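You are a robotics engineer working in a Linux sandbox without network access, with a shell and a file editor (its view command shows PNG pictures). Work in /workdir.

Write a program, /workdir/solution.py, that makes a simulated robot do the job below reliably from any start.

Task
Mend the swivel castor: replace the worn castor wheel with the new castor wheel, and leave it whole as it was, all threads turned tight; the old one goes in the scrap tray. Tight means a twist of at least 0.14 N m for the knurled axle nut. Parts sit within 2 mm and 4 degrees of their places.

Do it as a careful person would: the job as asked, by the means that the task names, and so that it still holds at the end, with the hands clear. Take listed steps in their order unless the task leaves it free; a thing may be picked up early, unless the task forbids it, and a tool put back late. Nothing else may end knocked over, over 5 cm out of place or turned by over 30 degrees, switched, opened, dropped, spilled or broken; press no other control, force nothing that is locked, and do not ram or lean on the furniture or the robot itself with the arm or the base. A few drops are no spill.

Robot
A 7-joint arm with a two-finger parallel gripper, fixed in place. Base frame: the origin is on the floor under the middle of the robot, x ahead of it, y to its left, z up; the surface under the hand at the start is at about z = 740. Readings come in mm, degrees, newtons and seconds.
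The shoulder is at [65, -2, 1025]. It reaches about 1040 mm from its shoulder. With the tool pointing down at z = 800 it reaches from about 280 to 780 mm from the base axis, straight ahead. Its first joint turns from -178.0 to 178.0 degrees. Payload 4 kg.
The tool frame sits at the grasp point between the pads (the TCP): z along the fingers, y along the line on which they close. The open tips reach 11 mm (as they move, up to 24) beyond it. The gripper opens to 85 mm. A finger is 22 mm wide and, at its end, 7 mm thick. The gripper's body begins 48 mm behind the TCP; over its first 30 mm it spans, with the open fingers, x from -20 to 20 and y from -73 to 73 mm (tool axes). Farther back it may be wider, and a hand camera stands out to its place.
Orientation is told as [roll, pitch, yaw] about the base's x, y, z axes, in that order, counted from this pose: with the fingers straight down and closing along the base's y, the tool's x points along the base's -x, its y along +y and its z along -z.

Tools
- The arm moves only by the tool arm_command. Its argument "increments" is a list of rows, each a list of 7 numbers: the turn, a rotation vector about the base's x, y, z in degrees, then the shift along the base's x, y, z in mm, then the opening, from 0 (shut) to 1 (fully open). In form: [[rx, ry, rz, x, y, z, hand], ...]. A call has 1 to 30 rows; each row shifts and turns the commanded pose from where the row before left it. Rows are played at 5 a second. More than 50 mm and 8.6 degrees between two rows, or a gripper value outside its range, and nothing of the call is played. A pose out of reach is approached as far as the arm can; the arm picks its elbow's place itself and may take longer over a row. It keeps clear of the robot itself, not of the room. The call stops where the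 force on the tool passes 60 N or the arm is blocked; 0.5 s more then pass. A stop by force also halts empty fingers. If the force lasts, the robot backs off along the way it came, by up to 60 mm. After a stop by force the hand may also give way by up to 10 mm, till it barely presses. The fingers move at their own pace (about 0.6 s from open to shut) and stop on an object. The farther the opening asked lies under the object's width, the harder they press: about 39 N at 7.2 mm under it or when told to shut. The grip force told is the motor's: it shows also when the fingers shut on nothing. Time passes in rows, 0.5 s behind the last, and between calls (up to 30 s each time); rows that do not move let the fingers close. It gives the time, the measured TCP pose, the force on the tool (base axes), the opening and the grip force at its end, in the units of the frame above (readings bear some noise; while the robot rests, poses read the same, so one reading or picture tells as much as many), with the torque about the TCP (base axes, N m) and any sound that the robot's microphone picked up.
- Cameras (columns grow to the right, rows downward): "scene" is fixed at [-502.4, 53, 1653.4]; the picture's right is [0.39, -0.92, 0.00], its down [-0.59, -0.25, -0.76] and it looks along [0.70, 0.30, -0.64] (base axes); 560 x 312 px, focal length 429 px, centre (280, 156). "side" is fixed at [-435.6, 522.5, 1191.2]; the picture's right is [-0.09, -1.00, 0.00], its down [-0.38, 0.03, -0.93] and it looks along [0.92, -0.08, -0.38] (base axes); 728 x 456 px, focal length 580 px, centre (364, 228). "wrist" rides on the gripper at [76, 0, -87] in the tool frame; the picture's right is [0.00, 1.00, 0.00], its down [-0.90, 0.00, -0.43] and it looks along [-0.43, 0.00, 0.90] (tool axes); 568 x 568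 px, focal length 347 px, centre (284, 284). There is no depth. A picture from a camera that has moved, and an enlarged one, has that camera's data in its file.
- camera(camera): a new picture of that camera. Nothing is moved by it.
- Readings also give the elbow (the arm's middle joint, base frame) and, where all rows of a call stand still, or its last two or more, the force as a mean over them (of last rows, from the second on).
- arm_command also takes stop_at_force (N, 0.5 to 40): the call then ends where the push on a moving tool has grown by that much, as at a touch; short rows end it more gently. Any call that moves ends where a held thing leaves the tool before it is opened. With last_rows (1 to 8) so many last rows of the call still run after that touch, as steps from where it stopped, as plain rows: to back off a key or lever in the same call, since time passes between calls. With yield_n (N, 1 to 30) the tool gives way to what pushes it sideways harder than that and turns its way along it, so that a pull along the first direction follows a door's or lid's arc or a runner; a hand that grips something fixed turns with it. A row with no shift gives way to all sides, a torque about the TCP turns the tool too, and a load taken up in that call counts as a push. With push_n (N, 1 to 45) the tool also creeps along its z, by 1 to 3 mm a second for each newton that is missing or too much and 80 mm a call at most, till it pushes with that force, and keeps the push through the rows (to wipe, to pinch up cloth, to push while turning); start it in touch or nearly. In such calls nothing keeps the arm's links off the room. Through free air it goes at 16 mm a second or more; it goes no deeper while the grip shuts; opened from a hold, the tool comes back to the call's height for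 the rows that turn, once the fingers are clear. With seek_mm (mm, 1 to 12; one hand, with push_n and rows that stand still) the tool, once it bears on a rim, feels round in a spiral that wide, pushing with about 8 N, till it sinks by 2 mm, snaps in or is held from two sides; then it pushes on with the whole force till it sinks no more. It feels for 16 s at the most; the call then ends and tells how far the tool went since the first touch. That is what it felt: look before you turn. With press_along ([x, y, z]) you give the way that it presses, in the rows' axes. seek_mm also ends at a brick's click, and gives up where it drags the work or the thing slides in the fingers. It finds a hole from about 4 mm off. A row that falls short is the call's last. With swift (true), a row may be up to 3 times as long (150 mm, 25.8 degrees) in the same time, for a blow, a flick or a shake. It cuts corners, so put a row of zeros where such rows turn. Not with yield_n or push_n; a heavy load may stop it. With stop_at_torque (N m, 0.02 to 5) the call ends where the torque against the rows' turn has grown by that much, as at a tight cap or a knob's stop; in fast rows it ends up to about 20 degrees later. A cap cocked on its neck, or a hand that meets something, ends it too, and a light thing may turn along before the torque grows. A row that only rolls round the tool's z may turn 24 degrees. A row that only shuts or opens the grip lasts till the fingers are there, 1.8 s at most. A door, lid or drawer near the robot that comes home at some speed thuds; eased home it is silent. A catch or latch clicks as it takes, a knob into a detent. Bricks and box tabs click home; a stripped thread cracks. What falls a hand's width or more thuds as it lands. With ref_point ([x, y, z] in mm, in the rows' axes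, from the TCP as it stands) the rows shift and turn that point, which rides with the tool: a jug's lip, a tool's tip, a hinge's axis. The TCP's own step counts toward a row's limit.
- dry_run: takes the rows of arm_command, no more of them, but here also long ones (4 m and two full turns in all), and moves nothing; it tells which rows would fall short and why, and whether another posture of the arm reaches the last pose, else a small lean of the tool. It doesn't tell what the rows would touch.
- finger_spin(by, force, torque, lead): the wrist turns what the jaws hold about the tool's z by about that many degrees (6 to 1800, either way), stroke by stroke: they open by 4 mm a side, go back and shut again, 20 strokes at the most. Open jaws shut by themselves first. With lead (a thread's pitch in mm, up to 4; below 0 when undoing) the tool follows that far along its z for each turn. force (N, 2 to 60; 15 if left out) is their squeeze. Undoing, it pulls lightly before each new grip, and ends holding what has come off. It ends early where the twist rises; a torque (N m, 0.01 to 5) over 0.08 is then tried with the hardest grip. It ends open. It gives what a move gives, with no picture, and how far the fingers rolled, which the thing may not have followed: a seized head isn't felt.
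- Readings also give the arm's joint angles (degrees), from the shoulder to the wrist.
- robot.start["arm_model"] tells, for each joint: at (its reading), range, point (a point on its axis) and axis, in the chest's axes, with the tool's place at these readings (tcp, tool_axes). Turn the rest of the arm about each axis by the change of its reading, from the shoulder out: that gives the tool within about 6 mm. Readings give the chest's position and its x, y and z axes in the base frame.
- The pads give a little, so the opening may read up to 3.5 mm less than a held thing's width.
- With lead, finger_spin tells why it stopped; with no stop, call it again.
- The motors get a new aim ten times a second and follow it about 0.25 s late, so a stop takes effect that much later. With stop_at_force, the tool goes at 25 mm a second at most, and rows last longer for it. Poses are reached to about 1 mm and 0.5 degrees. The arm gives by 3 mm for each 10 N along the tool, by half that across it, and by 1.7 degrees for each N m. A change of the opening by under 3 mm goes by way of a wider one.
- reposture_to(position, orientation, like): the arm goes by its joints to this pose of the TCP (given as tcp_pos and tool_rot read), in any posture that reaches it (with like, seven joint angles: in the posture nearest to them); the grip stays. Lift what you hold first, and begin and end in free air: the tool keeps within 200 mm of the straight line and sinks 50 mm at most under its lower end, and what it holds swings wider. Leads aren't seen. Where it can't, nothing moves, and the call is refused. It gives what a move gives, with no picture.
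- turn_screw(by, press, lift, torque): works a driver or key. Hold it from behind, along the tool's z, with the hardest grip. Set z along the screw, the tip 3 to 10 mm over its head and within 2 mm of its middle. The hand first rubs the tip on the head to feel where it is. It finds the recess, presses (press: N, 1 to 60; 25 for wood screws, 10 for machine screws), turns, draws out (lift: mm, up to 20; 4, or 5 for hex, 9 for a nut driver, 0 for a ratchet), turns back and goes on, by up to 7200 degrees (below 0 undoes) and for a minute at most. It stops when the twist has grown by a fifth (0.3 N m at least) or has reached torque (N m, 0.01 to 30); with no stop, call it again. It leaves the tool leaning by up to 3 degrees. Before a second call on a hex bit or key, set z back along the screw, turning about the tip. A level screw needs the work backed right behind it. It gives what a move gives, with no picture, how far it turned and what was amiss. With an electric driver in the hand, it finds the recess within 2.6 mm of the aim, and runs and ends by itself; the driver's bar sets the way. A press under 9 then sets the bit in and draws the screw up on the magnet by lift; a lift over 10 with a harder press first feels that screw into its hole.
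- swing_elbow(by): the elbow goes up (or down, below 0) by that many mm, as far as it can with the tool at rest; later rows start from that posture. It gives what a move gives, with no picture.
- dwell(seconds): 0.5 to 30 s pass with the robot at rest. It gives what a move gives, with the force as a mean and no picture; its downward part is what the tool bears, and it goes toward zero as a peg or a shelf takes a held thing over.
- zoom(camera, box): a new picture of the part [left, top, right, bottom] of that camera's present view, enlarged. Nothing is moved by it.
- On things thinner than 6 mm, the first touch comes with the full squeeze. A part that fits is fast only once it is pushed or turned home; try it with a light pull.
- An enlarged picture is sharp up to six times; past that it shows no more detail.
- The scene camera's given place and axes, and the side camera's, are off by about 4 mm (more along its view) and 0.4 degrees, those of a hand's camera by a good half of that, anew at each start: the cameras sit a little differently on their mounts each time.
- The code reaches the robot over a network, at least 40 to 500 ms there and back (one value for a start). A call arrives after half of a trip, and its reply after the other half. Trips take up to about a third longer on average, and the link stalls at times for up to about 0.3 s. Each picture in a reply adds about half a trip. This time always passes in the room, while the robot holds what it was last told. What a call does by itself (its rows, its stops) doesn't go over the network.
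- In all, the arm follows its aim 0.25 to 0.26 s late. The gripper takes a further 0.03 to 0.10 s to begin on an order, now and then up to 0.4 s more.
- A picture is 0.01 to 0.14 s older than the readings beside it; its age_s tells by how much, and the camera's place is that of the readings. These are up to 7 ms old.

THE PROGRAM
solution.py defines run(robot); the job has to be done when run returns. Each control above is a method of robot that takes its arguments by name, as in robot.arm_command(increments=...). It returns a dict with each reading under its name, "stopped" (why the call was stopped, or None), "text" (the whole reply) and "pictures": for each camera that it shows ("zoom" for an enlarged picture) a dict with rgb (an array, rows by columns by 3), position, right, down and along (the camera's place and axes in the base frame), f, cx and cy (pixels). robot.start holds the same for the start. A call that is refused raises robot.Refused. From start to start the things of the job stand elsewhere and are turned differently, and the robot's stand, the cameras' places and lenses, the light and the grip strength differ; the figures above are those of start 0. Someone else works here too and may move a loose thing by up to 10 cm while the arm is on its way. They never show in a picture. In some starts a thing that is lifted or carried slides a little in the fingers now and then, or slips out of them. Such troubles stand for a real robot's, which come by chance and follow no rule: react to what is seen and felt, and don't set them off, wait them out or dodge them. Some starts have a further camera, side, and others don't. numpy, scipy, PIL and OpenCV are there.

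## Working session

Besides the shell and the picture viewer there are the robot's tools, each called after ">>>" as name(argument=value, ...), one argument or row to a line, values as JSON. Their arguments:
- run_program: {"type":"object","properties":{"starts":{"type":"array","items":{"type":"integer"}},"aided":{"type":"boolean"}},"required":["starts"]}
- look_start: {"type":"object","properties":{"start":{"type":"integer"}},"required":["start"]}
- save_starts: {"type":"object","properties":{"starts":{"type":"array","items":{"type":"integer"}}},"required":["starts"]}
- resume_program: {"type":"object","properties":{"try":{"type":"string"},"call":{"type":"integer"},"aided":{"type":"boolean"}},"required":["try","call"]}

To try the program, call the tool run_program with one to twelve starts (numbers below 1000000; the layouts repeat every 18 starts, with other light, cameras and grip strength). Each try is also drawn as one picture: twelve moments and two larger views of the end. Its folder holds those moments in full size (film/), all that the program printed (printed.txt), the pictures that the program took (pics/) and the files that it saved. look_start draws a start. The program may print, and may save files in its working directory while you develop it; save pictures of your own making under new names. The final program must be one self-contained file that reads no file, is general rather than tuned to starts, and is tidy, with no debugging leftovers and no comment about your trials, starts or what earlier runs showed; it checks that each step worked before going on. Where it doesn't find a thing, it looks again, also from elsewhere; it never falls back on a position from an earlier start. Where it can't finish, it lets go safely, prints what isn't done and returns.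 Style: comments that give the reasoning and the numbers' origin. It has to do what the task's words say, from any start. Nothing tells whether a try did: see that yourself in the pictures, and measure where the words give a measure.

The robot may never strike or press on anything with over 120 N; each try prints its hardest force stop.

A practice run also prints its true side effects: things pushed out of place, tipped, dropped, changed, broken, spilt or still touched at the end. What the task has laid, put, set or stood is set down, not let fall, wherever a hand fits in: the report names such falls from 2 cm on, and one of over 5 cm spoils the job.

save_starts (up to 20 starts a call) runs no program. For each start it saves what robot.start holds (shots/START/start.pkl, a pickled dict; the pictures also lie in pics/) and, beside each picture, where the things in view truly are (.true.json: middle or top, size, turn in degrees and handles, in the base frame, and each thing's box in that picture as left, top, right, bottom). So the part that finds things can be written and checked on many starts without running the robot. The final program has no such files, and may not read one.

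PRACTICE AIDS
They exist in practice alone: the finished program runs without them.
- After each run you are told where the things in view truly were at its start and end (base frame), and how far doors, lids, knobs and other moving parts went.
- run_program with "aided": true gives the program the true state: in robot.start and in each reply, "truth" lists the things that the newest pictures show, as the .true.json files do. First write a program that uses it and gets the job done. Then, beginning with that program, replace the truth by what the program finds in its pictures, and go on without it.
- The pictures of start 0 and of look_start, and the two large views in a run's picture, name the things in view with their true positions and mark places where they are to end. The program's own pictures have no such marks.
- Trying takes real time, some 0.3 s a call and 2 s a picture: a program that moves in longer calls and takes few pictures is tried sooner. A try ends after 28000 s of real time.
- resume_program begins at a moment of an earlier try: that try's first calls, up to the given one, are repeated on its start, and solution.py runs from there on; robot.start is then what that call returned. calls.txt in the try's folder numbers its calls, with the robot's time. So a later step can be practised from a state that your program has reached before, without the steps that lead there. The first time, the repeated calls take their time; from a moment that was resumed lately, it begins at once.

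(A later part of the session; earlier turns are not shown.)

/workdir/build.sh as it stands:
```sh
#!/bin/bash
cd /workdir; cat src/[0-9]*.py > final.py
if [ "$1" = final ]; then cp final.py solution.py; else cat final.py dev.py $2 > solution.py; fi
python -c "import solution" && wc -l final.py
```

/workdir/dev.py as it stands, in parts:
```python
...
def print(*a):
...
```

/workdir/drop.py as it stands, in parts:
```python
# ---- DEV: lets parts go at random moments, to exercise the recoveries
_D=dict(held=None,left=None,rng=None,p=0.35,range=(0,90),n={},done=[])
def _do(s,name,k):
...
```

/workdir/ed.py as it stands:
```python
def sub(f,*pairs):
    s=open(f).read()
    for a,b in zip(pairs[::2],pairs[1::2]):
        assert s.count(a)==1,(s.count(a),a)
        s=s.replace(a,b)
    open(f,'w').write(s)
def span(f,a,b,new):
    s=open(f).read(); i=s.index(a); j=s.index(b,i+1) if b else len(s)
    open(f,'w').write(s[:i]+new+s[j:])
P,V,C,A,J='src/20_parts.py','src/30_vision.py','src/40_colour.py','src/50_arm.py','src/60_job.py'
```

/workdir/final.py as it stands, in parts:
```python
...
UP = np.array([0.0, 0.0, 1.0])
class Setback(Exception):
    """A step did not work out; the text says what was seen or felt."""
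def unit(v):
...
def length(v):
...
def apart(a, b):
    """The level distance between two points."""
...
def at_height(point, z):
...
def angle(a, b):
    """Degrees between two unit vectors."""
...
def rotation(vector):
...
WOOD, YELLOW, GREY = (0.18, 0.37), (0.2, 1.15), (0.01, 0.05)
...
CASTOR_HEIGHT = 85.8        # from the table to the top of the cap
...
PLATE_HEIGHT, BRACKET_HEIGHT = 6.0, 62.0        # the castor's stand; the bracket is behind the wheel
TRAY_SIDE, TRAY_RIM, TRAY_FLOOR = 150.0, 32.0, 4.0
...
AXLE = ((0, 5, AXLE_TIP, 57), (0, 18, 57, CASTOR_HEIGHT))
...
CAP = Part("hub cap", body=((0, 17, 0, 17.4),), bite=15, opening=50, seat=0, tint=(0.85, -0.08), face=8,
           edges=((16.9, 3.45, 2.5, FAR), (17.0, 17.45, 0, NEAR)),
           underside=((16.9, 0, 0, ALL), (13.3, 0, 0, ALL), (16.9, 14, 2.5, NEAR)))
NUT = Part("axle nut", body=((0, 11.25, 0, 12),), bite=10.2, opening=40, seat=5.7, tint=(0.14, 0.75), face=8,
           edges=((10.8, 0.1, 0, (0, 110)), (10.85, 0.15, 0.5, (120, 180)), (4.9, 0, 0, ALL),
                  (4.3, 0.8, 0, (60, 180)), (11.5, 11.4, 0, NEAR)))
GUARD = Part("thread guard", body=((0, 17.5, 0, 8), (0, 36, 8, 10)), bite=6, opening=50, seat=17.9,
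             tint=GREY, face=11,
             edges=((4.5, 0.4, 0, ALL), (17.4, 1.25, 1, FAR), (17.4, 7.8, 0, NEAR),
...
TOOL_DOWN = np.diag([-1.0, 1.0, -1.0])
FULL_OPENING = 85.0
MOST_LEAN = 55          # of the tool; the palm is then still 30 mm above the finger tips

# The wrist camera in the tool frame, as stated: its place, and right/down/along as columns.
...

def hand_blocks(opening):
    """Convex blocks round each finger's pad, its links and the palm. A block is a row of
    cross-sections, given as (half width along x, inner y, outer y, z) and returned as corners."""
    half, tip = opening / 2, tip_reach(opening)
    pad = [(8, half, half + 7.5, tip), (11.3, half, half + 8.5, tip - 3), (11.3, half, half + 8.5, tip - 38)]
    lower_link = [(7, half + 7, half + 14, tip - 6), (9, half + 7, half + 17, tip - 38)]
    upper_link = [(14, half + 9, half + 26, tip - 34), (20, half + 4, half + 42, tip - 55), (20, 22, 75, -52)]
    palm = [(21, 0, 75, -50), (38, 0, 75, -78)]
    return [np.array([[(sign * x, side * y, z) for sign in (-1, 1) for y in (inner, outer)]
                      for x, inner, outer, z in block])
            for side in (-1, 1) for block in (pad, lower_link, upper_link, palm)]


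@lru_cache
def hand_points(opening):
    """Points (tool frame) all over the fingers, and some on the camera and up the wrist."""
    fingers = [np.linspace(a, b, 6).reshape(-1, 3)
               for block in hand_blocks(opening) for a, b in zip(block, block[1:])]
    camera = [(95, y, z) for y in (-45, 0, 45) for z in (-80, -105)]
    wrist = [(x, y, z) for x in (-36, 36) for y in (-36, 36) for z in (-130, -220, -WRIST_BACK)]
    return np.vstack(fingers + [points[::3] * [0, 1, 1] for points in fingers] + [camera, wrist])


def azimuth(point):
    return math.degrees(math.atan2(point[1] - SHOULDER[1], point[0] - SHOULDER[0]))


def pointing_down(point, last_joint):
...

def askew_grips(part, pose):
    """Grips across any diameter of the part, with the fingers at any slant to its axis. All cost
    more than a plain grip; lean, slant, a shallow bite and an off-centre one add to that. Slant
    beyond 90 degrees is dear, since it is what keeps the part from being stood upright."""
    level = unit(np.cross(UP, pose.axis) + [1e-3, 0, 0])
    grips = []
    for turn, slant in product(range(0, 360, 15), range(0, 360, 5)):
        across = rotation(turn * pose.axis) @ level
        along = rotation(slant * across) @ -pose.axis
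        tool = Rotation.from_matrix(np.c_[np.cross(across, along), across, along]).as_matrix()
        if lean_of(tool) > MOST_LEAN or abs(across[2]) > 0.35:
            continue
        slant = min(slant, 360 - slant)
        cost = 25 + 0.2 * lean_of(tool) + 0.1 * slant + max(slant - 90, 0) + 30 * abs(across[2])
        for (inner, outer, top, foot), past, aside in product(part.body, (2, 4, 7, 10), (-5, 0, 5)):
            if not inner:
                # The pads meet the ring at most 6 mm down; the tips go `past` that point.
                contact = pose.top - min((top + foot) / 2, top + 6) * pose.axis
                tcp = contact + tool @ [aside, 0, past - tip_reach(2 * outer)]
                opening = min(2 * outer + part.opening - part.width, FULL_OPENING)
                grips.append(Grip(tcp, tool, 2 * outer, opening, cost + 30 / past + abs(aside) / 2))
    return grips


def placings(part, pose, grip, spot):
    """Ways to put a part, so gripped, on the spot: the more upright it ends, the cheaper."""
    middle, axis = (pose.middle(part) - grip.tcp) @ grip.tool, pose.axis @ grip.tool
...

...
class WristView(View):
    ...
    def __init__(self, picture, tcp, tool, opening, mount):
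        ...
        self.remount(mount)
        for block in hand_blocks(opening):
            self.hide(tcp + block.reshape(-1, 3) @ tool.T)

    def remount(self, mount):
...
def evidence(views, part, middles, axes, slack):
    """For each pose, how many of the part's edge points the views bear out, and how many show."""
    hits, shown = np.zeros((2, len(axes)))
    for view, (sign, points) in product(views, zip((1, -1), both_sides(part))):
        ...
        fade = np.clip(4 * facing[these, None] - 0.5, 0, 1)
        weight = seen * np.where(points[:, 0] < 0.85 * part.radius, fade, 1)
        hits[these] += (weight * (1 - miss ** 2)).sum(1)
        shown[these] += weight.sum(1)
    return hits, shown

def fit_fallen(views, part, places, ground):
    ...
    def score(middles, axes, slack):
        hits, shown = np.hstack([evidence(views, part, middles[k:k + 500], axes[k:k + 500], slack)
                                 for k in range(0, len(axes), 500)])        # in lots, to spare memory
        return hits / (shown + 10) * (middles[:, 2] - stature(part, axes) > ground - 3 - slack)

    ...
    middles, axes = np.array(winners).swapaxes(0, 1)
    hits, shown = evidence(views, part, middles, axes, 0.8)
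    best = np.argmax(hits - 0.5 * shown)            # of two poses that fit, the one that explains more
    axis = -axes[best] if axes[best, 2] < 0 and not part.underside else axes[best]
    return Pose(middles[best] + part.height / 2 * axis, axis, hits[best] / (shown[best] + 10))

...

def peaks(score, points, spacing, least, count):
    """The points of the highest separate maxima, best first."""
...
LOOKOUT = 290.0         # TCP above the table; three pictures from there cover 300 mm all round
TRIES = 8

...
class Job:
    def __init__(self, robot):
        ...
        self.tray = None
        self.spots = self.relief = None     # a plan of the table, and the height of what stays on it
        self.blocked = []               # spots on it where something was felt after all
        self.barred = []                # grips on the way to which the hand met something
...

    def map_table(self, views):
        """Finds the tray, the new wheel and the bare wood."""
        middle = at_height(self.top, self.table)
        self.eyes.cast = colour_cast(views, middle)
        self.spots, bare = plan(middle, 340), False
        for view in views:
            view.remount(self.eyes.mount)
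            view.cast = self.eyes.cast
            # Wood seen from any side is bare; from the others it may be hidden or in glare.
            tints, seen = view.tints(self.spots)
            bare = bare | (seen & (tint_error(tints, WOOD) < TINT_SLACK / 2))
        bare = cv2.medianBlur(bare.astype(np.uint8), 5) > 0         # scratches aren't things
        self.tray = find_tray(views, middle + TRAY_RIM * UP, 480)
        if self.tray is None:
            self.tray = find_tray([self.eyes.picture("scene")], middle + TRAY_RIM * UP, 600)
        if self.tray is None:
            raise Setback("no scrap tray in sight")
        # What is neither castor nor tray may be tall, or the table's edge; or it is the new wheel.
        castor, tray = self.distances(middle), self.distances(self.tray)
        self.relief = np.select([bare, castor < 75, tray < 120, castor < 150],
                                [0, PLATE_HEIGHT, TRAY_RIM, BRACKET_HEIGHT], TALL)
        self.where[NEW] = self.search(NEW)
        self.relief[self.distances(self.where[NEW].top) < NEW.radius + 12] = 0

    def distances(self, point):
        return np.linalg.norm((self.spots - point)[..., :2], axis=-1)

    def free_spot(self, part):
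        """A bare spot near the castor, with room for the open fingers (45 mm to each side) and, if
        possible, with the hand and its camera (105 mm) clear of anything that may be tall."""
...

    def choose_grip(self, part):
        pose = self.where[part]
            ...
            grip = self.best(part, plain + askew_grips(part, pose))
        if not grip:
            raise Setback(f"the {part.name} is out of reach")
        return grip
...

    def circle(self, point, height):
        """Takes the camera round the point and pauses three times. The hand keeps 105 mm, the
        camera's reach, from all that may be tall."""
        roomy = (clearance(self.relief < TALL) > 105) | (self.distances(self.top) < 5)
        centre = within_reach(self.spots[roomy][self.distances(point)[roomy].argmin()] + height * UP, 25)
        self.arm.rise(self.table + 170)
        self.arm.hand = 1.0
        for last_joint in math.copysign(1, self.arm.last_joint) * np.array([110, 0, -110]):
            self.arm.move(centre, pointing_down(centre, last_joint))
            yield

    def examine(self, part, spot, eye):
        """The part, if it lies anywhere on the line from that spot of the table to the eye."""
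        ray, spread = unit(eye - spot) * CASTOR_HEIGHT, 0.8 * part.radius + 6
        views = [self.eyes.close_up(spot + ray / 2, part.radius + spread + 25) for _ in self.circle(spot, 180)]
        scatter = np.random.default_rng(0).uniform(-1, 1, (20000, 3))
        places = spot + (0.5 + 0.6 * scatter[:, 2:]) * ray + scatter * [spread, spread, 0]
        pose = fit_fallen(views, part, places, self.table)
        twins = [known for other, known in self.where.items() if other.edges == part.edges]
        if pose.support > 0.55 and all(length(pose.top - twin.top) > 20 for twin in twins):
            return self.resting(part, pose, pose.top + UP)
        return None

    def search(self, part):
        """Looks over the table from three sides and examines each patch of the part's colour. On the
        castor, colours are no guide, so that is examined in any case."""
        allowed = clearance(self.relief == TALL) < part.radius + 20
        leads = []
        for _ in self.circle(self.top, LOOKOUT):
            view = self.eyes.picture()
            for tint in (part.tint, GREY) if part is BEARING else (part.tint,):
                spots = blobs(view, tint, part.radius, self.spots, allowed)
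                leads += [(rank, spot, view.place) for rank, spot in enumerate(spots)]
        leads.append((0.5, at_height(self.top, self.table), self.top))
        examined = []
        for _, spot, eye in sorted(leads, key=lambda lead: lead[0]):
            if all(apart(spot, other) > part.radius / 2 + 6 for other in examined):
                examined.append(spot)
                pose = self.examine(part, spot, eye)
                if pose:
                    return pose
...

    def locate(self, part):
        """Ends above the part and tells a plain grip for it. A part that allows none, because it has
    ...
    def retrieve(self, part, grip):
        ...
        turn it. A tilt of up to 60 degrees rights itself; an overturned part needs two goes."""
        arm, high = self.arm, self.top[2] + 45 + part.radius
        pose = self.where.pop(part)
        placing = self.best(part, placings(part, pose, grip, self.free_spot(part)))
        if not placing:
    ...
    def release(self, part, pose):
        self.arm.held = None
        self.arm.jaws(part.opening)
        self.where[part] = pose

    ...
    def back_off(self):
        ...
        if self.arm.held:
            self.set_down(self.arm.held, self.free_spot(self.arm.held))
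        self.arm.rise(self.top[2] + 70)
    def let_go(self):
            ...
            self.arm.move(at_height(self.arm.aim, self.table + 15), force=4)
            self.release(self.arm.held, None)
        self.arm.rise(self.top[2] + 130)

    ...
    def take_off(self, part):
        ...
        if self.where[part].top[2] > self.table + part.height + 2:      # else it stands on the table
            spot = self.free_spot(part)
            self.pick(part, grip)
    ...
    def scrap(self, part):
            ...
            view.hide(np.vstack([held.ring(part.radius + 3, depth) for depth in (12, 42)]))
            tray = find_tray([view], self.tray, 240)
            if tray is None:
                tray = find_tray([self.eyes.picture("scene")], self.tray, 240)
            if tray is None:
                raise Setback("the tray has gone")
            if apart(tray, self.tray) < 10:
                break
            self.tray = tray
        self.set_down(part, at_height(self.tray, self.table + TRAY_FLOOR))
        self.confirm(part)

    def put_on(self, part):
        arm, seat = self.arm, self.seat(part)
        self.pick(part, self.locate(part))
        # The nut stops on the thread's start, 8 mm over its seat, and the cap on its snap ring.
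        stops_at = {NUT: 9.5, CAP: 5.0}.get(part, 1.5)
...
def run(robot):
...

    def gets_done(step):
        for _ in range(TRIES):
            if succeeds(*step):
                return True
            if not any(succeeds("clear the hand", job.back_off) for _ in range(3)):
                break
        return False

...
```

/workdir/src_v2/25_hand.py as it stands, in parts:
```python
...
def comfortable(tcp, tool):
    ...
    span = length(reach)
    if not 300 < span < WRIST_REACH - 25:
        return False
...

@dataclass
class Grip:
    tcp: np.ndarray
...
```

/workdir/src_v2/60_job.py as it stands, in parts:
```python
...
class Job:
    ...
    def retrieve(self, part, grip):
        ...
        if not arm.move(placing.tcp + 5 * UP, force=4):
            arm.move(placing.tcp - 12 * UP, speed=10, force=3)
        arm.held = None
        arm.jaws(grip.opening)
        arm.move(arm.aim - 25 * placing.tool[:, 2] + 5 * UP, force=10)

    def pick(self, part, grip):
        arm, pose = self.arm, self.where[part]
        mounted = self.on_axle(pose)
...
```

View /tmp/m.png

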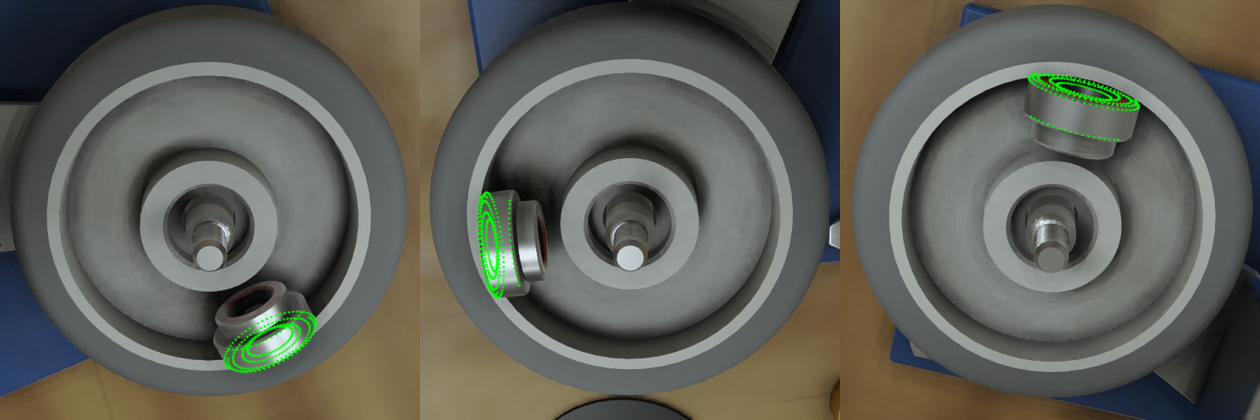

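```bash
cd /workdir && grep "sight axle nut" runs/025_start207/log.txt | tail -1; PYTHONPATH=. python - <<'E'
from ed import *
H='src/25_hand.py'
sub(H,'''MOST_LEAN = 55          # of the tool; the palm is then still 30 mm above the finger tips
''','''# How far the tool may lean at the table, with the camera on its upper side and on its lower side.
MOST_LEAN, MOST_LEAN_CAMERA_DOWN = 70, 45
''')
span(H,'def hand_blocks','def azimuth','''def hand_blocks(opening):
    """Convex blocks round each finger's pad and links, the palm, the wrist and the camera. A block
    is a row of cross-sections, given as (least x, most x, inner y, outer y, z) for one half of the
    hand and returned as their corners."""
    half, tip = opening / 2, tip_reach(opening)
    pad = [(-8, 8, half, half + 7.5, tip), (-11.3, 11.3, half, half + 8.5, tip - 3),
           (-11.3, 11.3, half, half + 8.5, tip - 38)]
    lower_link = [(-7, 7, half + 7, half + 14, tip - 6), (-9, 9, half + 7, half + 17, tip - 38)]
    upper_link = [(-14, 14, half + 9, half + 26, tip - 34), (-20, 20, half + 4, half + 42, tip - 55),
                  (-20, 20, 22, 75, -52)]
    palm = [(-21, 21, 0, 75, -50), (-38, 38, 0, 75, -78)]
    wrist = [(-38, 38, 0, 38, -90), (-46, 46, 0, 40, -150), (-46, 46, 0, 46, -WRIST_BACK - 30)]
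    camera = [(45, 95, 0, 45, -80), (45, 95, 0, 45, -105)]
    return [np.array([[[(x, side * y, z) for y in (inner, outer)] for x in (least, most)]
                      for least, most, inner, outer, z in block])
            for block in (pad, lower_link, upper_link, palm, wrist, camera) for side in (-1, 1)]


@lru_cache
def hand_points(opening):
    """Points (tool frame) all through the hand."""
    grids = [np.linspace(a, b, 5) for block in hand_blocks(opening) for a, b in zip(block, block[1:])]
    grids = [np.linspace(grid[:, 0], grid[:, 1], 4) for grid in grids]
    return np.vstack([np.linspace(grid[:, :, 0], grid[:, :, 1], 3).reshape(-1, 3) for grid in grids])


''')
span(H,'def askew_grips','def placings','''def askew_grips(part, pose):
    """Grips across any diameter of the part, with the fingers at any slant to its axis. All cost
    more than a plain grip. Lean adds to that, as does a bite that is shallow, off-centre or not
    on the collar, and most of all the tilt that leaning the hand can't take out afterwards."""
    level = unit(np.cross(UP, pose.axis) + [1e-3, 0, 0])
    grips = []
    for turn, slant in product(range(0, 360, 15), range(-180, 180, 5)):
        across = rotation(turn * pose.axis) @ level
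        along = rotation(slant * across) @ -pose.axis
        tool = Rotation.from_matrix(np.c_[np.cross(across, along), across, along]).as_matrix()
        if lean_of(tool) > MOST_LEAN_CAMERA_DOWN or abs(across[2]) > 0.35:
            continue
        tilt_left = max(abs(slant) - (MOST_LEAN if pose.axis @ tool[:, 0] > 0 else MOST_LEAN_CAMERA_DOWN), 0)
        cost = 25 + 0.15 * lean_of(tool) + 0.1 * abs(slant) + 0.5 * tilt_left + 30 * abs(across[2])
        for (inner, outer, top, foot), past, aside in product(part.body, (0, 2, 4, 7, 10), (-6, 0, 6)):
            # The pads meet the ring at most 6 mm down; the tips go `past` that point.
            down = min((foot - top) / 2, 6)
            bite = past + down * abs(pose.axis @ along)
            if bite > 2.5 and not inner:
                tcp = pose.top - (top + down) * pose.axis + tool @ [aside, 0, past - tip_reach(2 * outer)]
                opening = min(2 * outer + part.opening - part.width, FULL_OPENING)
                grips.append(Grip(tcp, tool, 2 * outer, opening, cost + 80 / bite + abs(aside) / 2 + 15 * (top > 0)))
    return grips


''')
sub(V,'''        for block in hand_blocks(opening):
            self.hide(tcp + block.reshape(-1, 3) @ tool.T)''','''        for block in hand_blocks(opening):
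            if block[..., 2].min() > WRIST_PLACE[2]:
                self.hide(tcp + block.reshape(-1, 3) @ tool.T)''',
'''    """For each pose, how many of the part's edge points the views bear out, and how many show."""
    hits, shown = np.zeros((2, len(axes)))''','''    """For each pose, how many of the part's edge points the views bear out, and how many they should."""
    hits, due = np.zeros((2, len(axes)))''',
'''        weight = seen * np.where(points[:, 0] < 0.85 * part.radius, fade, 1)
        hits[these] += (weight * (1 - miss ** 2)).sum(1)
        shown[these] += weight.sum(1)
    return hits, shown''','''        weight = np.where(points[:, 0] < 0.85 * part.radius, fade, 1)
        hits[these] += (weight * seen * (1 - miss ** 2)).sum(1)
        due[these] += (weight * np.where(seen, 1, 0.3)).sum(1)      # else poses out of sight would win
    return hits, due + 10               # a few points may fit by chance''',
'''        hits, shown = np.hstack([evidence(views, part, middles[k:k + 500], axes[k:k + 500], slack)
                                 for k in range(0, len(axes), 500)])        # in lots, to spare memory
        return hits / (shown + 10) *''','''        hits, due = np.hstack([evidence(views, part, middles[k:k + 500], axes[k:k + 500], slack)
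                               for k in range(0, len(axes), 500)])          # in lots, to spare memory
        return hits / due *''',
'''    hits, shown = evidence(views, part, middles, axes, 0.8)
    best = np.argmax(hits - 0.5 * shown)            #''','''    hits, due = evidence(views, part, middles, axes, 0.8)
    best = np.argmax(hits - 0.5 * due)              #''',
'hits[best] / (shown[best] + 10))','hits[best] / due[best])')
sub(C,'''def peaks(''','''def bare_wood(views, points):
    """Which points of a plan show wood from any side; from the others it may be hidden or in glare."""
    samples = [view.tints(points) for view in views]
    bare = np.any([seen & (tint_error(tints, WOOD) < TINT_SLACK / 2) for tints, seen in samples], axis=0)
    return cv2.medianBlur(bare.astype(np.uint8), 5) > 0         # scratches aren't things


def peaks(''')
sub(J,'''        self.spots = self.relief = None     # a plan of the table, and the height of what stays on it
        self.blocked = []               # spots on it where''','''        self.spots = None               # a plan of the table
        self.known = self.relief = None     # for each spot: is it known what is there, and how high is that?
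        self.blocked = []               # spots where''')
span(J,'    def map_table','    def distances','''    def map_table(self, views):
        """Finds the tray, the new wheel and the bare wood."""
        middle = at_height(self.top, self.table)
        self.eyes.cast = colour_cast(views, middle)
        for view in views:
            view.remount(self.eyes.mount)
            view.cast = self.eyes.cast
        self.tray = self.spot_tray(views, middle + TRAY_RIM * UP, 480)
        self.spots = plan(middle, MAPPED + 10)
        castor, tray = self.distances(middle), self.distances(self.tray)
        bare = bare_wood(views, self.spots) & (castor < MAPPED)
        # What is neither wood, castor nor tray may be tall, unless the arm has come in over it.
        ahead, aside, _ = np.moveaxis((self.spots - middle) @ rotation(azimuth(middle) * UP), -1, 0)
        self.known = bare | (castor < 150) | (tray < 120)
        self.relief = np.select([bare, castor < 75, tray < 120, castor < 150, (ahead < 0) & (abs(aside) < 230)],
                                [0, PLATE_HEIGHT, TRAY_RIM, BRACKET_HEIGHT, LOW], TALL)
        self.where[NEW] = self.search(NEW)
        under_wheel = self.distances(self.where[NEW].top) < NEW.radius + 12
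        self.known[under_wheel], self.relief[under_wheel] = True, 0

    def spot_tray(self, views, near, half):
        tray = find_tray(views, near, half)
        if tray is None:
            tray = find_tray([self.eyes.picture("scene")], near, half)
        if tray is None:
            raise Setback("no scrap tray in sight")
        return tray

''')
span(J,'    def free_spot','    def choose_grip','''    def free_spots(self, part):
        """Bare spots, best first: near the castor, with room for the open fingers (48 mm to each
        side), and with the hand's camera clear of the table's edge and of unknown things."""
        need = max(part.radius + 15, 48)
        things = [(pose.top, max(other.radius, 48 + part.radius - need)) for other, pose in self.where.items()]
        things += [(spot, 40) for spot in self.blocked] + [(self.top, NEW.radius + 15)]
        room = np.min([clearance(self.relief == 0)] + [self.distances(at) - size for at, size in things], axis=0)
        fits = (room > part.radius + 8) & (abs(self.distances(SHOULDER) - 490) < 190)       # in easy reach
        cost = (self.distances(self.top) + 30 * np.maximum(need - room, 0)
                + 3 * np.maximum(CAMERA_REACH - clearance(self.known), 0))
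        spots = peaks(fits / (1 + cost), self.spots, 50, 0, 8)
        if not spots:
            raise Setback(f"no free spot for the {part.name}")
        return spots

    def crowding(self, part, grip):
        """How deep the open hand would dip into things, summed over its points."""
        local, pose = hand_points(grip.opening), self.where.get(part)
        if grip.plain:
            # The camera's line of sight to the collar's foot has to be free as well.
            foot = [part.width / 2, 0, stand_off(part) + part.body[0][3]]
            local = np.vstack([local, np.linspace(foot, WRIST_PLACE, 60)[3:]])
        points = grip.tcp + local @ grip.tool.T
        cells = np.rint((points - self.spots[0, 0]) / CELL).astype(int).clip(0, len(self.spots) - 1)
        ground = self.table + self.relief[cells[:, 1], cells[:, 0]]
        berth = np.where(local[:, 2] > -45, 2, 10)          # behind the fingers the points are sparse
        bodies = [(other.body, at) for other, at in self.where.items() if other is not part]
        dips = [depth_in(body, at, points) + berth for body, at in bodies + [(AXLE, self.seat(CAP))]]
        shut_dips = 0
        if pose:
            # The relief is coarse; round the part the ground can't be higher than its foot.
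            beside = np.linalg.norm((points - pose.middle(part))[:, :2], axis=1) < part.radius + 25
            lowest = max(pose.middle(part)[2] - stature(part, pose.axis), self.table)
            ground[beside] = np.minimum(ground[beside], lowest)
            if not grip.plain:
                shut = grip.tcp + hand_points(grip.width) @ grip.tool.T
                dips += [depth_in(part.body, pose, points), depth_in(part.body, pose, shut), lowest + 1 - shut[:, 2]]
        return np.clip(dips + [ground - points[:, 2]], 0, 5).sum()

    def best(self, part, grips):
        """The cheapest of these grips, counting crowding and earlier failures too."""
        best, least = None, math.inf
        for grip in sorted(grips, key=lambda grip: grip.cost):
            stations = grip.tcp, at_height(grip.tcp, self.top[2] + (35 if grip.plain else ALOFT))
            if grip.cost < least and all(comfortable(tcp, grip.tool) for tcp in stations):
                failures = sum(length(grip.tcp - old.tcp) < 15 and abs(grip.tool[:, 1] @ old.tool[:, 1]) > 0.9
                               and angle(grip.tool[:, 2], old.tool[:, 2]) < 12 for old in self.barred)
                cost = grip.cost + 2 * self.crowding(part, grip) + 60 * failures
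                if cost < least:
                    best, least = replace(grip, cost=cost), cost
        return best

'''.replace("        shut_dips = 0\n",""))
span(J,'    def circle','    def locate','''    def circle(self, point, height):
        """Takes the camera round the point, clear of all that may be tall, and pauses three times."""
        roomy = (clearance(self.relief < TALL) > CAMERA_REACH) | (self.distances(self.top) < 5)
        centre = within_reach(self.spots[roomy][self.distances(point)[roomy].argmin()] + height * UP, 25)
        self.arm.rise(self.top[2] + ALOFT)
        self.arm.hand = 1.0
        for last_joint in math.copysign(1, self.arm.last_joint) * np.array([110, 0, -110]):
            self.arm.move(centre, pointing_down(centre, last_joint))
            yield

    def examine(self, part, spot, eye, reach=0.0):
        """The part's likeliest pose on the line from that spot of the table to the eye, or up to
        `reach` beside it. So wide a space is gone through in tiles of the part's size."""
        ray, spread = unit(eye - spot) * CASTOR_HEIGHT, 0.8 * part.radius + 6
        views = [self.eyes.close_up(spot + ray / 2, part.radius + max(spread, reach) + 25)
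                 for _ in self.circle(spot, 180)]
        scatter = np.random.default_rng(0).uniform(-1, 1, (20000, 3))
        places = spot + (0.5 + 0.6 * scatter[:, 2:]) * ray + scatter * [spread, spread, 0]
        count = max(math.ceil(reach / spread), 1)
        steps = (2 * np.arange(count) + 1 - count) * reach / count
        poses = [fit_fallen(views, part, places + [x, y, 0], self.table) for x, y in product(steps, steps)]
        twins = [known for other, known in self.where.items() if other.edges == part.edges]
        poses = [pose for pose in poses if all(length(pose.top - twin.top) > 20 for twin in twins)]
        return max(poses, key=lambda pose: pose.support, default=Pose(spot, UP))

    def leads(self, part):
        """Arguments for examine(), likeliest first: wood that something has come to cover, patches of
        the part's colour, and the castor, on which colour is no guide."""
        views = [self.eyes.picture() for _ in self.circle(self.top, LOOKOUT)]
        vacant = np.all([self.distances(pose.top) > other.radius + 3 for other, pose in self.where.items()
                         if not self.on_axle(pose)], axis=0)
        seen = np.any([view.tints(self.spots)[1] for view in views], axis=0)
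        covered = vacant & seen & (self.relief == 0) & ~bare_wood(views, self.spots)
        ranked = [(rank - 0.5, spot, spot + UP)
                  for rank, spot in enumerate(peaks(clearance(covered), self.spots, 2 * part.radius, 3, 3))]
        # Seen from the side, the bearing shows only its steel.
        tints = [(part.tint, clearance(~self.known) < part.radius + 20)]
        tints += [(GREY, self.known)] if part is BEARING else []
        for view, (tint, allowed) in product(views, tints):
            spots = blobs(view, tint, part.radius, self.spots, allowed & vacant)
            ranked += [(rank, spot, view.place) for rank, spot in enumerate(spots)]
        leads = []
        for _, spot, eye in sorted(ranked, key=lambda lead: lead[0]):
            if all(apart(spot, lead[0]) > part.radius / 2 + 6 for lead in leads):
                leads.append((spot, eye))
        return leads[:2] + [(at_height(self.top, self.table), self.top, NEW.radius)] + leads[2:]

    def search(self, part):
        """The true pose has a support of 0.75 or more, unless it is partly hidden; other things
        reach 0.65."""
        poses = []
        for lead in self.leads(part):
            poses.append(self.examine(part, *lead))
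            if poses[-1].support > 0.72:
                break
        pose = max(poses, key=lambda pose: pose.support)
        if pose.support < 0.55:
            raise Setback(f"the {part.name} is nowhere to be seen")
        return self.resting(part, pose, pose.top + UP)

''')
sub(J,'''        if not grip:
            raise Setback(f"the {part.name} is out of reach")''','''        if not grip or grip.cost > HOPELESS and not self.on_axle(pose):
            del self.where[part]        # it may have been mistaken
            raise Setback(f"the {part.name} is out of reach")''',
'''TRIES = 8''','''ALOFT = 85.0            # TCP above the cap at which the hand may lean, whatever it holds
MAPPED = 330.0          # radius of the table's plan
HOPELESS = 250.0        # the cost of a grip that is sure to run into something
TRIES = 8''',
'''        arm, high = self.arm, self.top[2] + 45 + part.radius
        pose = self.where.pop(part)
        placing = self.best(part, placings(part, pose, grip, self.free_spot(part)))''','''        arm, high = self.arm, self.top[2] + ALOFT
        pose = self.where.pop(part)
        placing = self.best(part, placings(part, pose, grip, self.free_spots(part)))''',
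'self.free_spot(self.arm.held))','self.free_spots(self.arm.held)[0])',
'spot = self.free_spot(part)','spot = self.free_spots(part)[0]',
'''            self.release(self.arm.held, None)
''','''            self.arm.held = None
            self.arm.jaws(min(self.arm.opening + 15, FULL_OPENING))
''',
'''            tray = find_tray([view], self.tray, 240)
            if tray is None:
                tray = find_tray([self.eyes.picture("scene")], self.tray, 240)
            if tray is None:
                raise Setback("the tray has gone")
''','''            tray = self.spot_tray([view], self.tray, 240)
''',
'''        self.set_down(part, at_height(self.tray, self.table + TRAY_FLOOR))
        self.confirm(part)
''','''        self.set_down(part, at_height(self.tray, self.table + TRAY_FLOOR))
        self.confirm(part)
        self.arm.rise(self.top[2] + ALOFT)
        self.tray = self.spot_tray([self.eyes.picture()], self.tray, 240)
        if apart(self.where[part].top, self.tray) > 40:         # in a corner of the tray it is 35 mm off
            raise Setback(f"the {part.name} isn't in the tray")
''',
'''            if not any(succeeds("clear the hand", job.back_off) for _ in range(3)):
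                break
        return False''','''            if not any(succeeds("clear the hand", job.back_off) for _ in range(2)):
                succeeds("let go", job.let_go)
        return False''',
'''    def gets_done(step):
''','''    def gets_done(step):
        job.blocked, job.barred = [], []
''')
sub(H,'''FULL_OPENING = 85.0
''','''FULL_OPENING = 85.0
CAMERA_REACH = 105.0        # from the tool's axis
''')
span(H,'def placings',None,'''def placings(part, pose, grip, spots):
    """Ways to put a part, so gripped, on one of the spots: the more upright it ends, the cheaper."""
    middle, axis = (pose.middle(part) - grip.tcp) @ grip.tool, pose.axis @ grip.tool
    options = []
    for turn, lean in product(range(-180, 180, 15), range(-MOST_LEAN, MOST_LEAN + 1, 5)):
        tool = rotation(turn * UP) @ straightened(grip.tool) @ rotation([0, lean, 0])
        step = stature(part, tool @ axis) * UP - tool @ middle
        # Where a finger tip would land first, the part has that far to fall.
        fall = max(-(step + hand_blocks(grip.width)[0] @ tool.T)[..., 2].min(), 0)
        cost = angle(tool @ axis, UP) + 0.2 * abs(lean) + 3 * fall + abs(turn) / 50
        options += [replace(grip, tcp=spot + step + fall * UP, tool=tool, cost=cost + rank)
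                    for rank, spot in enumerate(spots)]
    return options


''')
E
sed -i "s/p=0.35,range/p=0.4,range/" drop.py; ./build.sh dev drop.py; python -m pyflakes final.py 2>/dev/null; python -c "
import final as S
print(len(S.hand_points(50)))"
```

```text
      sight axle nut (1,) OK sup 0.97 [579.93  50.3  820.11] tilt 0.0 | truth [580.0, 50.0, 814.0] [808.0, 820.0] 0
1451 final.py
1080
```

```bash
cd /workdir && cat > x2.py <<'E'
import final as S, numpy as np, time
from final import *
np.set_printoptions(precision=2,suppress=True,linewidth=200)
def mk(cx):
    j=object.__new__(Job); j.table=740.; j.top=np.array([cx,0,825.8]); mid=at_height(j.top,740)
    j.upright=pointing_down(j.top,-90); j.tray=mid+[30,-210,32]; j.spots=plan(mid,340); j.blocked=[]; j.barred=[]
    x,y,_=np.moveaxis(j.spots-mid,-1,0); c,t=j.distances(mid),j.distances(j.tray)
    bare=(x>-200)&(x<187)&(y<255)&(c<330)&~((abs(y)<55)&(x>-30)&(x<140))&(c>52)&~((abs(x-30)<78)&(abs(y+210)<78))
    j.known=bare|(c<150)|(t<120)
    j.relief=np.select([bare,c<75,t<120,c<150,(x<0)&(abs(y)<230)],[0,6,32,62,LOW],TALL)
    j.where={WORN:j.seat(WORN),NEW:Pose(mid+[-10,150,28],UP)}
    return j
for cx in (530,630,730):
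  for part in (CAP,GUARD,BEARING,NUT):
    for ax in ((0,0,-1),(0.6,0.8,0)):
        if part is NUT and ax[2] or part is GUARD and not ax[2]: continue
        j=mk(cx); ax=np.array(ax,float); m=np.array([cx-110,-30,740+stature(part,ax)])
        j.where[part]=pose=Pose(m+part.height/2*ax,ax); t=time.time()
        g=j.choose_grip(part); cr=j.crowding(part,g); del j.where[part]
        p=j.best(part,placings(part,pose,g,j.free_spots(part)))
        print(cx,part.name,round(pose.tilt),'grip lean %.0f w %.0f cost %.0f cr %.0f'%(lean_of(g.tool),g.width,g.cost,cr),'| place',(p.tcp-j.top)[:2].round(),p.tool[:,2],'lean %.0f tilt %.0f cost %.0f'%(lean_of(p.tool),angle(p.tool@(ax@g.tool),UP),p.cost),'%.0fs'%(time.time()-t))
for part in (CAP,NUT,GUARD):
  for r in (70,85,100):
    for a in (180,120):
        j=mk(630); r2=r+(20 if part is GUARD else 0); j.where[part]=Pose(np.array([630+r2*np.cos(np.radians(a)),r2*np.sin(np.radians(a)),740+part.height]),UP); del j.where[NEW]
        g=j.choose_grip(part); print(part.name,r2,a,g.plain,g.tool[:,0],'lean %.0f cost %.0f'%(lean_of(g.tool),g.cost))
j=mk(630); j.where.update({p:j.seat(p) for p in (CAP,NUT,GUARD,BEARING)})
for p in (CAP,NUT,GUARD,BEARING,WORN):
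    g=j.choose_grip(p); print(p.name,g.cost,angle(g.tool[:,0],j.upright[:,0])); del j.where[p]
E
python x2.py
```

```text
530 hub cap 180 grip lean 40 w 34 cost 92 cr 0 | place [ 86. 136.] [ 0.17  0.62 -0.77] lean 40 tilt 100 cost 119 1s
530 hub cap 90 grip lean 20 w 34 cost 43 cr 1 | place [ 91. 143.] [-0.09  0.64 -0.77] lean 40 tilt 30 cost 46 1s
530 thread guard 180 grip lean 40 w 72 cost 110 cr 1 | place [-71. -77.] [-0.13 -0.48 -0.87] lean 30 tilt 110 cost 116 2s
530 bearing 180 grip lean 35 w 26 cost 101 cr 0 | place [ 64. 109.] [ 0.43 -0.25 -0.87] lean 30 tilt 115 cost 124 1s
530 bearing 90 grip lean 15 w 26 cost 47 cr 1 | place [ 91. 143.] [-0.09  0.64 -0.77] lean 40 tilt 35 cost 51 1s
530 axle nut 90 grip lean 15 w 22 cost 47 cr 0 | place [ 89. 139.] [ 0.08  0.64 -0.77] lean 40 tilt 35 cost 51 1s
630 hub cap 180 grip lean 40 w 34 cost 92 cr 0 | place [ -90. -120.] [-0.17 -0.62 -0.77] lean 40 tilt 100 cost 112 1s
630 hub cap 90 grip lean 20 w 34 cost 43 cr 1 | place [ -91. -127.] [-0.26 -0.66 -0.71] lean 45 tilt 25 cost 41 1s
630 thread guard 180 grip lean 40 w 72 cost 110 cr 1 | place [ -98. -120.] [ 0.   -0.64 -0.77] lean 40 tilt 100 cost 113 2s
630 bearing 180 grip lean 35 w 26 cost 101 cr 0 | place [ -90. -119.] [-0.17 -0.62 -0.77] lean 40 tilt 105 cost 117 1s
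630 bearing 90 grip lean 15 w 26 cost 47 cr 1 | place [ -91. -126.] [-0.26 -0.66 -0.71] lean 45 tilt 30 cost 46 1s
630 axle nut 90 grip lean 15 w 22 cost 47 cr 0 | place [-100.  110.] [-0.25  0.59 -0.77] lean 40 tilt 35 cost 50 1s
730 hub cap 180 grip lean 40 w 34 cost 92 cr 0 | place [ -98. -169.] [ 0.2  -0.74 -0.64] lean 50 tilt 90 cost 106 1s
730 hub cap 90 grip lean 20 w 34 cost 43 cr 1 | place [-107.  113.] [ 0.26  0.66 -0.71] lean 45 tilt 25 cost 39 1s
730 thread guard 180 grip lean 40 w 72 cost 110 cr 1 | place [-102. -170.] [ 0.2  -0.74 -0.64] lean 50 tilt 90 cost 106 2s
730 bearing 180 grip lean 35 w 26 cost 101 cr 0 | place [ -99. -167.] [ 0.2  -0.74 -0.64] lean 50 tilt 95 cost 111 1s
730 bearing 90 grip lean 15 w 26 cost 47 cr 1 | place [-107.  112.] [ 0.26  0.66 -0.71] lean 45 tilt 30 cost 44 1s
730 axle nut 90 grip lean 15 w 22 cost 47 cr 0 | place [-108.  109.] [ 0.26  0.66 -0.71] lean 45 tilt 30 cost 44 1s
hub cap 70 180 False [ 1. -0.  0.] lean 0 cost 30
hub cap 70 120 True [-0.5   0.87  0.  ] lean 0 cost 3
hub cap 85 180 True [ 0.87 -0.5   0.  ] lean 0 cost 14
hub cap 85 120 True [-0.87  0.5   0.  ] lean 0 cost 2
hub cap 100 180 True [-0.71 -0.71  0.  ] lean 0 cost 1
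hub cap 100 120 True [ 0. -1.  0.] lean 0 cost 0
axle nut 70 180 False [ 1. -0.  0.] lean 0 cost 33
axle nut 70 120 True [-0.5   0.87  0.  ] lean 0 cost 3
axle nut 85 180 True [ 0.87 -0.5   0.  ] lean 0 cost 3
axle nut 85 120 True [ 0. -1.  0.] lean 0 cost 2
axle nut 100 180 True [ 0.87 -0.5   0.  ] lean 0 cost 1
axle nut 100 120 True [ 0. -1.  0.] lean 0 cost 0
thread guard 90 180 True [ 0.87 -0.5   0.  ] lean 0 cost 1
thread guard 90 120 True [ 0. -1.  0.] lean 0 cost 0
thread guard 105 180 True [-0.71 -0.71  0.  ] lean 0 cost 1
thread guard 105 120 True [ 0. -1.  0.] lean 0 cost 0
thread guard 120 180 True [ 0. -1.  0.] lean 0 cost 0
thread guard 120 120 True [ 0. -1.  0.] lean 0 cost 0
hub cap 0.0 0.0
axle nut 0.0 0.0
thread guard 0.0 0.0
bearing 0.0 0.0
worn wheel 0.0 0.0
```

```bash
cd /workdir && PYTHONPATH=. python - <<'E'
from ed import *
H='src/25_hand.py'
span(H,'    if not 300 < span','@dataclass\nclass Grip','''    if not 270 < span < WRIST_REACH - 25:
        return False
    sideways = unit(np.cross(UP, reach))
    droop = math.degrees(math.acos((span ** 2 + FOREARM ** 2 - UPPER_ARM ** 2) / (2 * span * FOREARM)))
    forearm = rotation(sideways * droop) @ unit(reach)
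    bend = angle(forearm, tool[:, 2])
    if abs(sideways @ tool[:, 2]) < 0.12:           # within the arm's plane the wrist bends either way
        return bend < 105 and angle(sideways, -tool[:, 1]) < 145
    return 20 < bend < 105 and angle(unit(np.cross(forearm, tool[:, 2])), -tool[:, 1]) < 145


''')
E
./build.sh dev drop.py; python x2.py | head -18
```

```text
1454 final.py
530 hub cap 180 grip lean 40 w 34 cost 92 cr 0 | place [ 86. 136.] [ 0.17  0.62 -0.77] lean 40 tilt 100 cost 119 1s
530 hub cap 90 grip lean 20 w 34 cost 43 cr 1 | place [ 83. 149.] [ 0.64  0.09 -0.77] lean 40 tilt 30 cost 46 1s
530 thread guard 180 grip lean 40 w 72 cost 110 cr 1 | place [ 78. 152.] [ 0.84  0.22 -0.5 ] lean 60 tilt 80 cost 104 2s
530 bearing 180 grip lean 35 w 26 cost 101 cr 0 | place [ 64. 109.] [ 0.43 -0.25 -0.87] lean 30 tilt 115 cost 124 2s
530 bearing 90 grip lean 15 w 26 cost 47 cr 1 | place [ 83. 149.] [ 0.64  0.09 -0.77] lean 40 tilt 35 cost 51 1s
530 axle nut 90 grip lean 15 w 22 cost 47 cr 0 | place [ 89. 139.] [ 0.08  0.64 -0.77] lean 40 tilt 35 cost 51 1s
630 hub cap 180 grip lean 40 w 34 cost 92 cr 0 | place [-86. -84.] [ 0.68 -0.18 -0.71] lean 45 tilt 95 cost 106 1s
630 hub cap 90 grip lean 20 w 34 cost 43 cr 1 | place [-80. -87.] [ 0.7  -0.08 -0.71] lean 45 tilt 25 cost 35 1s
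630 thread guard 180 grip lean 40 w 72 cost 110 cr 1 | place [-88. -86.] [ 0.68 -0.18 -0.71] lean 45 tilt 95 cost 106 3s
630 bearing 180 grip lean 35 w 26 cost 101 cr 0 | place [-88. -84.] [ 0.68 -0.18 -0.71] lean 45 tilt 100 cost 111 1s
630 bearing 90 grip lean 15 w 26 cost 47 cr 1 | place [-80. -87.] [ 0.7  -0.08 -0.71] lean 45 tilt 30 cost 40 1s
630 axle nut 90 grip lean 15 w 22 cost 47 cr 0 | place [-84. -87.] [ 0.7  -0.08 -0.71] lean 45 tilt 30 cost 40 1s
730 hub cap 180 grip lean 40 w 34 cost 92 cr 0 | place [-120.  -46.] [ 0.77 -0.   -0.64] lean 50 tilt 90 cost 104 1s
730 hub cap 90 grip lean 20 w 34 cost 43 cr 1 | place [-83. -87.] [ 0.86 -0.1  -0.5 ] lean 60 tilt 10 cost 23 0s
730 thread guard 180 grip lean 40 w 72 cost 110 cr 1 | place [-128.   24.] [ 0.87 -0.   -0.5 ] lean 60 tilt 80 cost 97 2s
730 bearing 180 grip lean 35 w 26 cost 101 cr 0 | place [-122.  -46.] [ 0.77 -0.   -0.64] lean 50 tilt 95 cost 109 1s
730 bearing 90 grip lean 15 w 26 cost 47 cr 1 | place [-83. -87.] [ 0.86 -0.1  -0.5 ] lean 60 tilt 15 cost 33 0s
730 axle nut 90 grip lean 15 w 22 cost 47 cr 0 | place [-86. -86.] [ 0.86 -0.1  -0.5 ] lean 60 tilt 15 cost 37 0s
```

```bash
cd /workdir && sed -i 's/self.spots, 50, 0, 8)/self.spots, 40, 0, 30)/' src/60_job.py && sed -i 's/cost=cost + rank)/cost=cost + rank \/ 2)/' src/25_hand.py && ./build.sh dev drop.py; python x2.py | head -18 | grep " 180 "
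```

```text
1454 final.py
530 hub cap 180 grip lean 40 w 34 cost 92 cr 0 | place [ 91. 174.] [ 0.74  0.2  -0.64] lean 50 tilt 90 cost 110 1s
530 thread guard 180 grip lean 40 w 72 cost 110 cr 1 | place [ 96. 178.] [ 0.84  0.22 -0.5 ] lean 60 tilt 80 cost 103 3s
530 bearing 180 grip lean 35 w 26 cost 101 cr 0 | place [ 89. 173.] [ 0.74  0.2  -0.64] lean 50 tilt 95 cost 117 2s
630 hub cap 180 grip lean 40 w 34 cost 92 cr 0 | place [-86. -84.] [ 0.68 -0.18 -0.71] lean 45 tilt 95 cost 106 1s
630 thread guard 180 grip lean 40 w 72 cost 110 cr 1 | place [-88. -86.] [ 0.68 -0.18 -0.71] lean 45 tilt 95 cost 106 3s
630 bearing 180 grip lean 35 w 26 cost 101 cr 0 | place [-88. -84.] [ 0.68 -0.18 -0.71] lean 45 tilt 100 cost 111 2s
730 hub cap 180 grip lean 40 w 34 cost 92 cr 0 | place [-138.   93.] [-0.24  0.91 -0.34] lean 70 tilt 70 cost 98 1s
730 thread guard 180 grip lean 40 w 72 cost 110 cr 1 | place [-110. -120.] [ 0.84 -0.22 -0.5 ] lean 60 tilt 80 cost 95 3s
730 bearing 180 grip lean 35 w 26 cost 101 cr 0 | place [-126.   36.] [ 0.77 -0.   -0.64] lean 50 tilt 95 cost 108 2s
```

```bash
cd /workdir && PYTHONPATH=. python - <<'E'
from ed import *
sub(J,'''            arm.move(placing.tcp - 12 * UP, speed=10, force=3)
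''','''            arm.move(placing.tcp - 12 * UP, speed=10, force=3)
        axis = placing.tool @ (pose.axis @ grip.tool)
        if part is GUARD and angle(axis, UP) > 65:
            # Standing on its thin rim it pivots between the pads, so it can be drawn on to 60 degrees.
            draw = (0.5 - axis[2]) * unit(at_height(axis, 0)) + 0.13 * UP
            arm.move(arm.aim - part.radius * draw, force=15)
''')
E
sed -i 's/self.spots, 40, 0, 30)/self.spots, 40, 0, 20)/' src/60_job.py; ./build.sh dev drop.py
```

```text
1459 final.py
```

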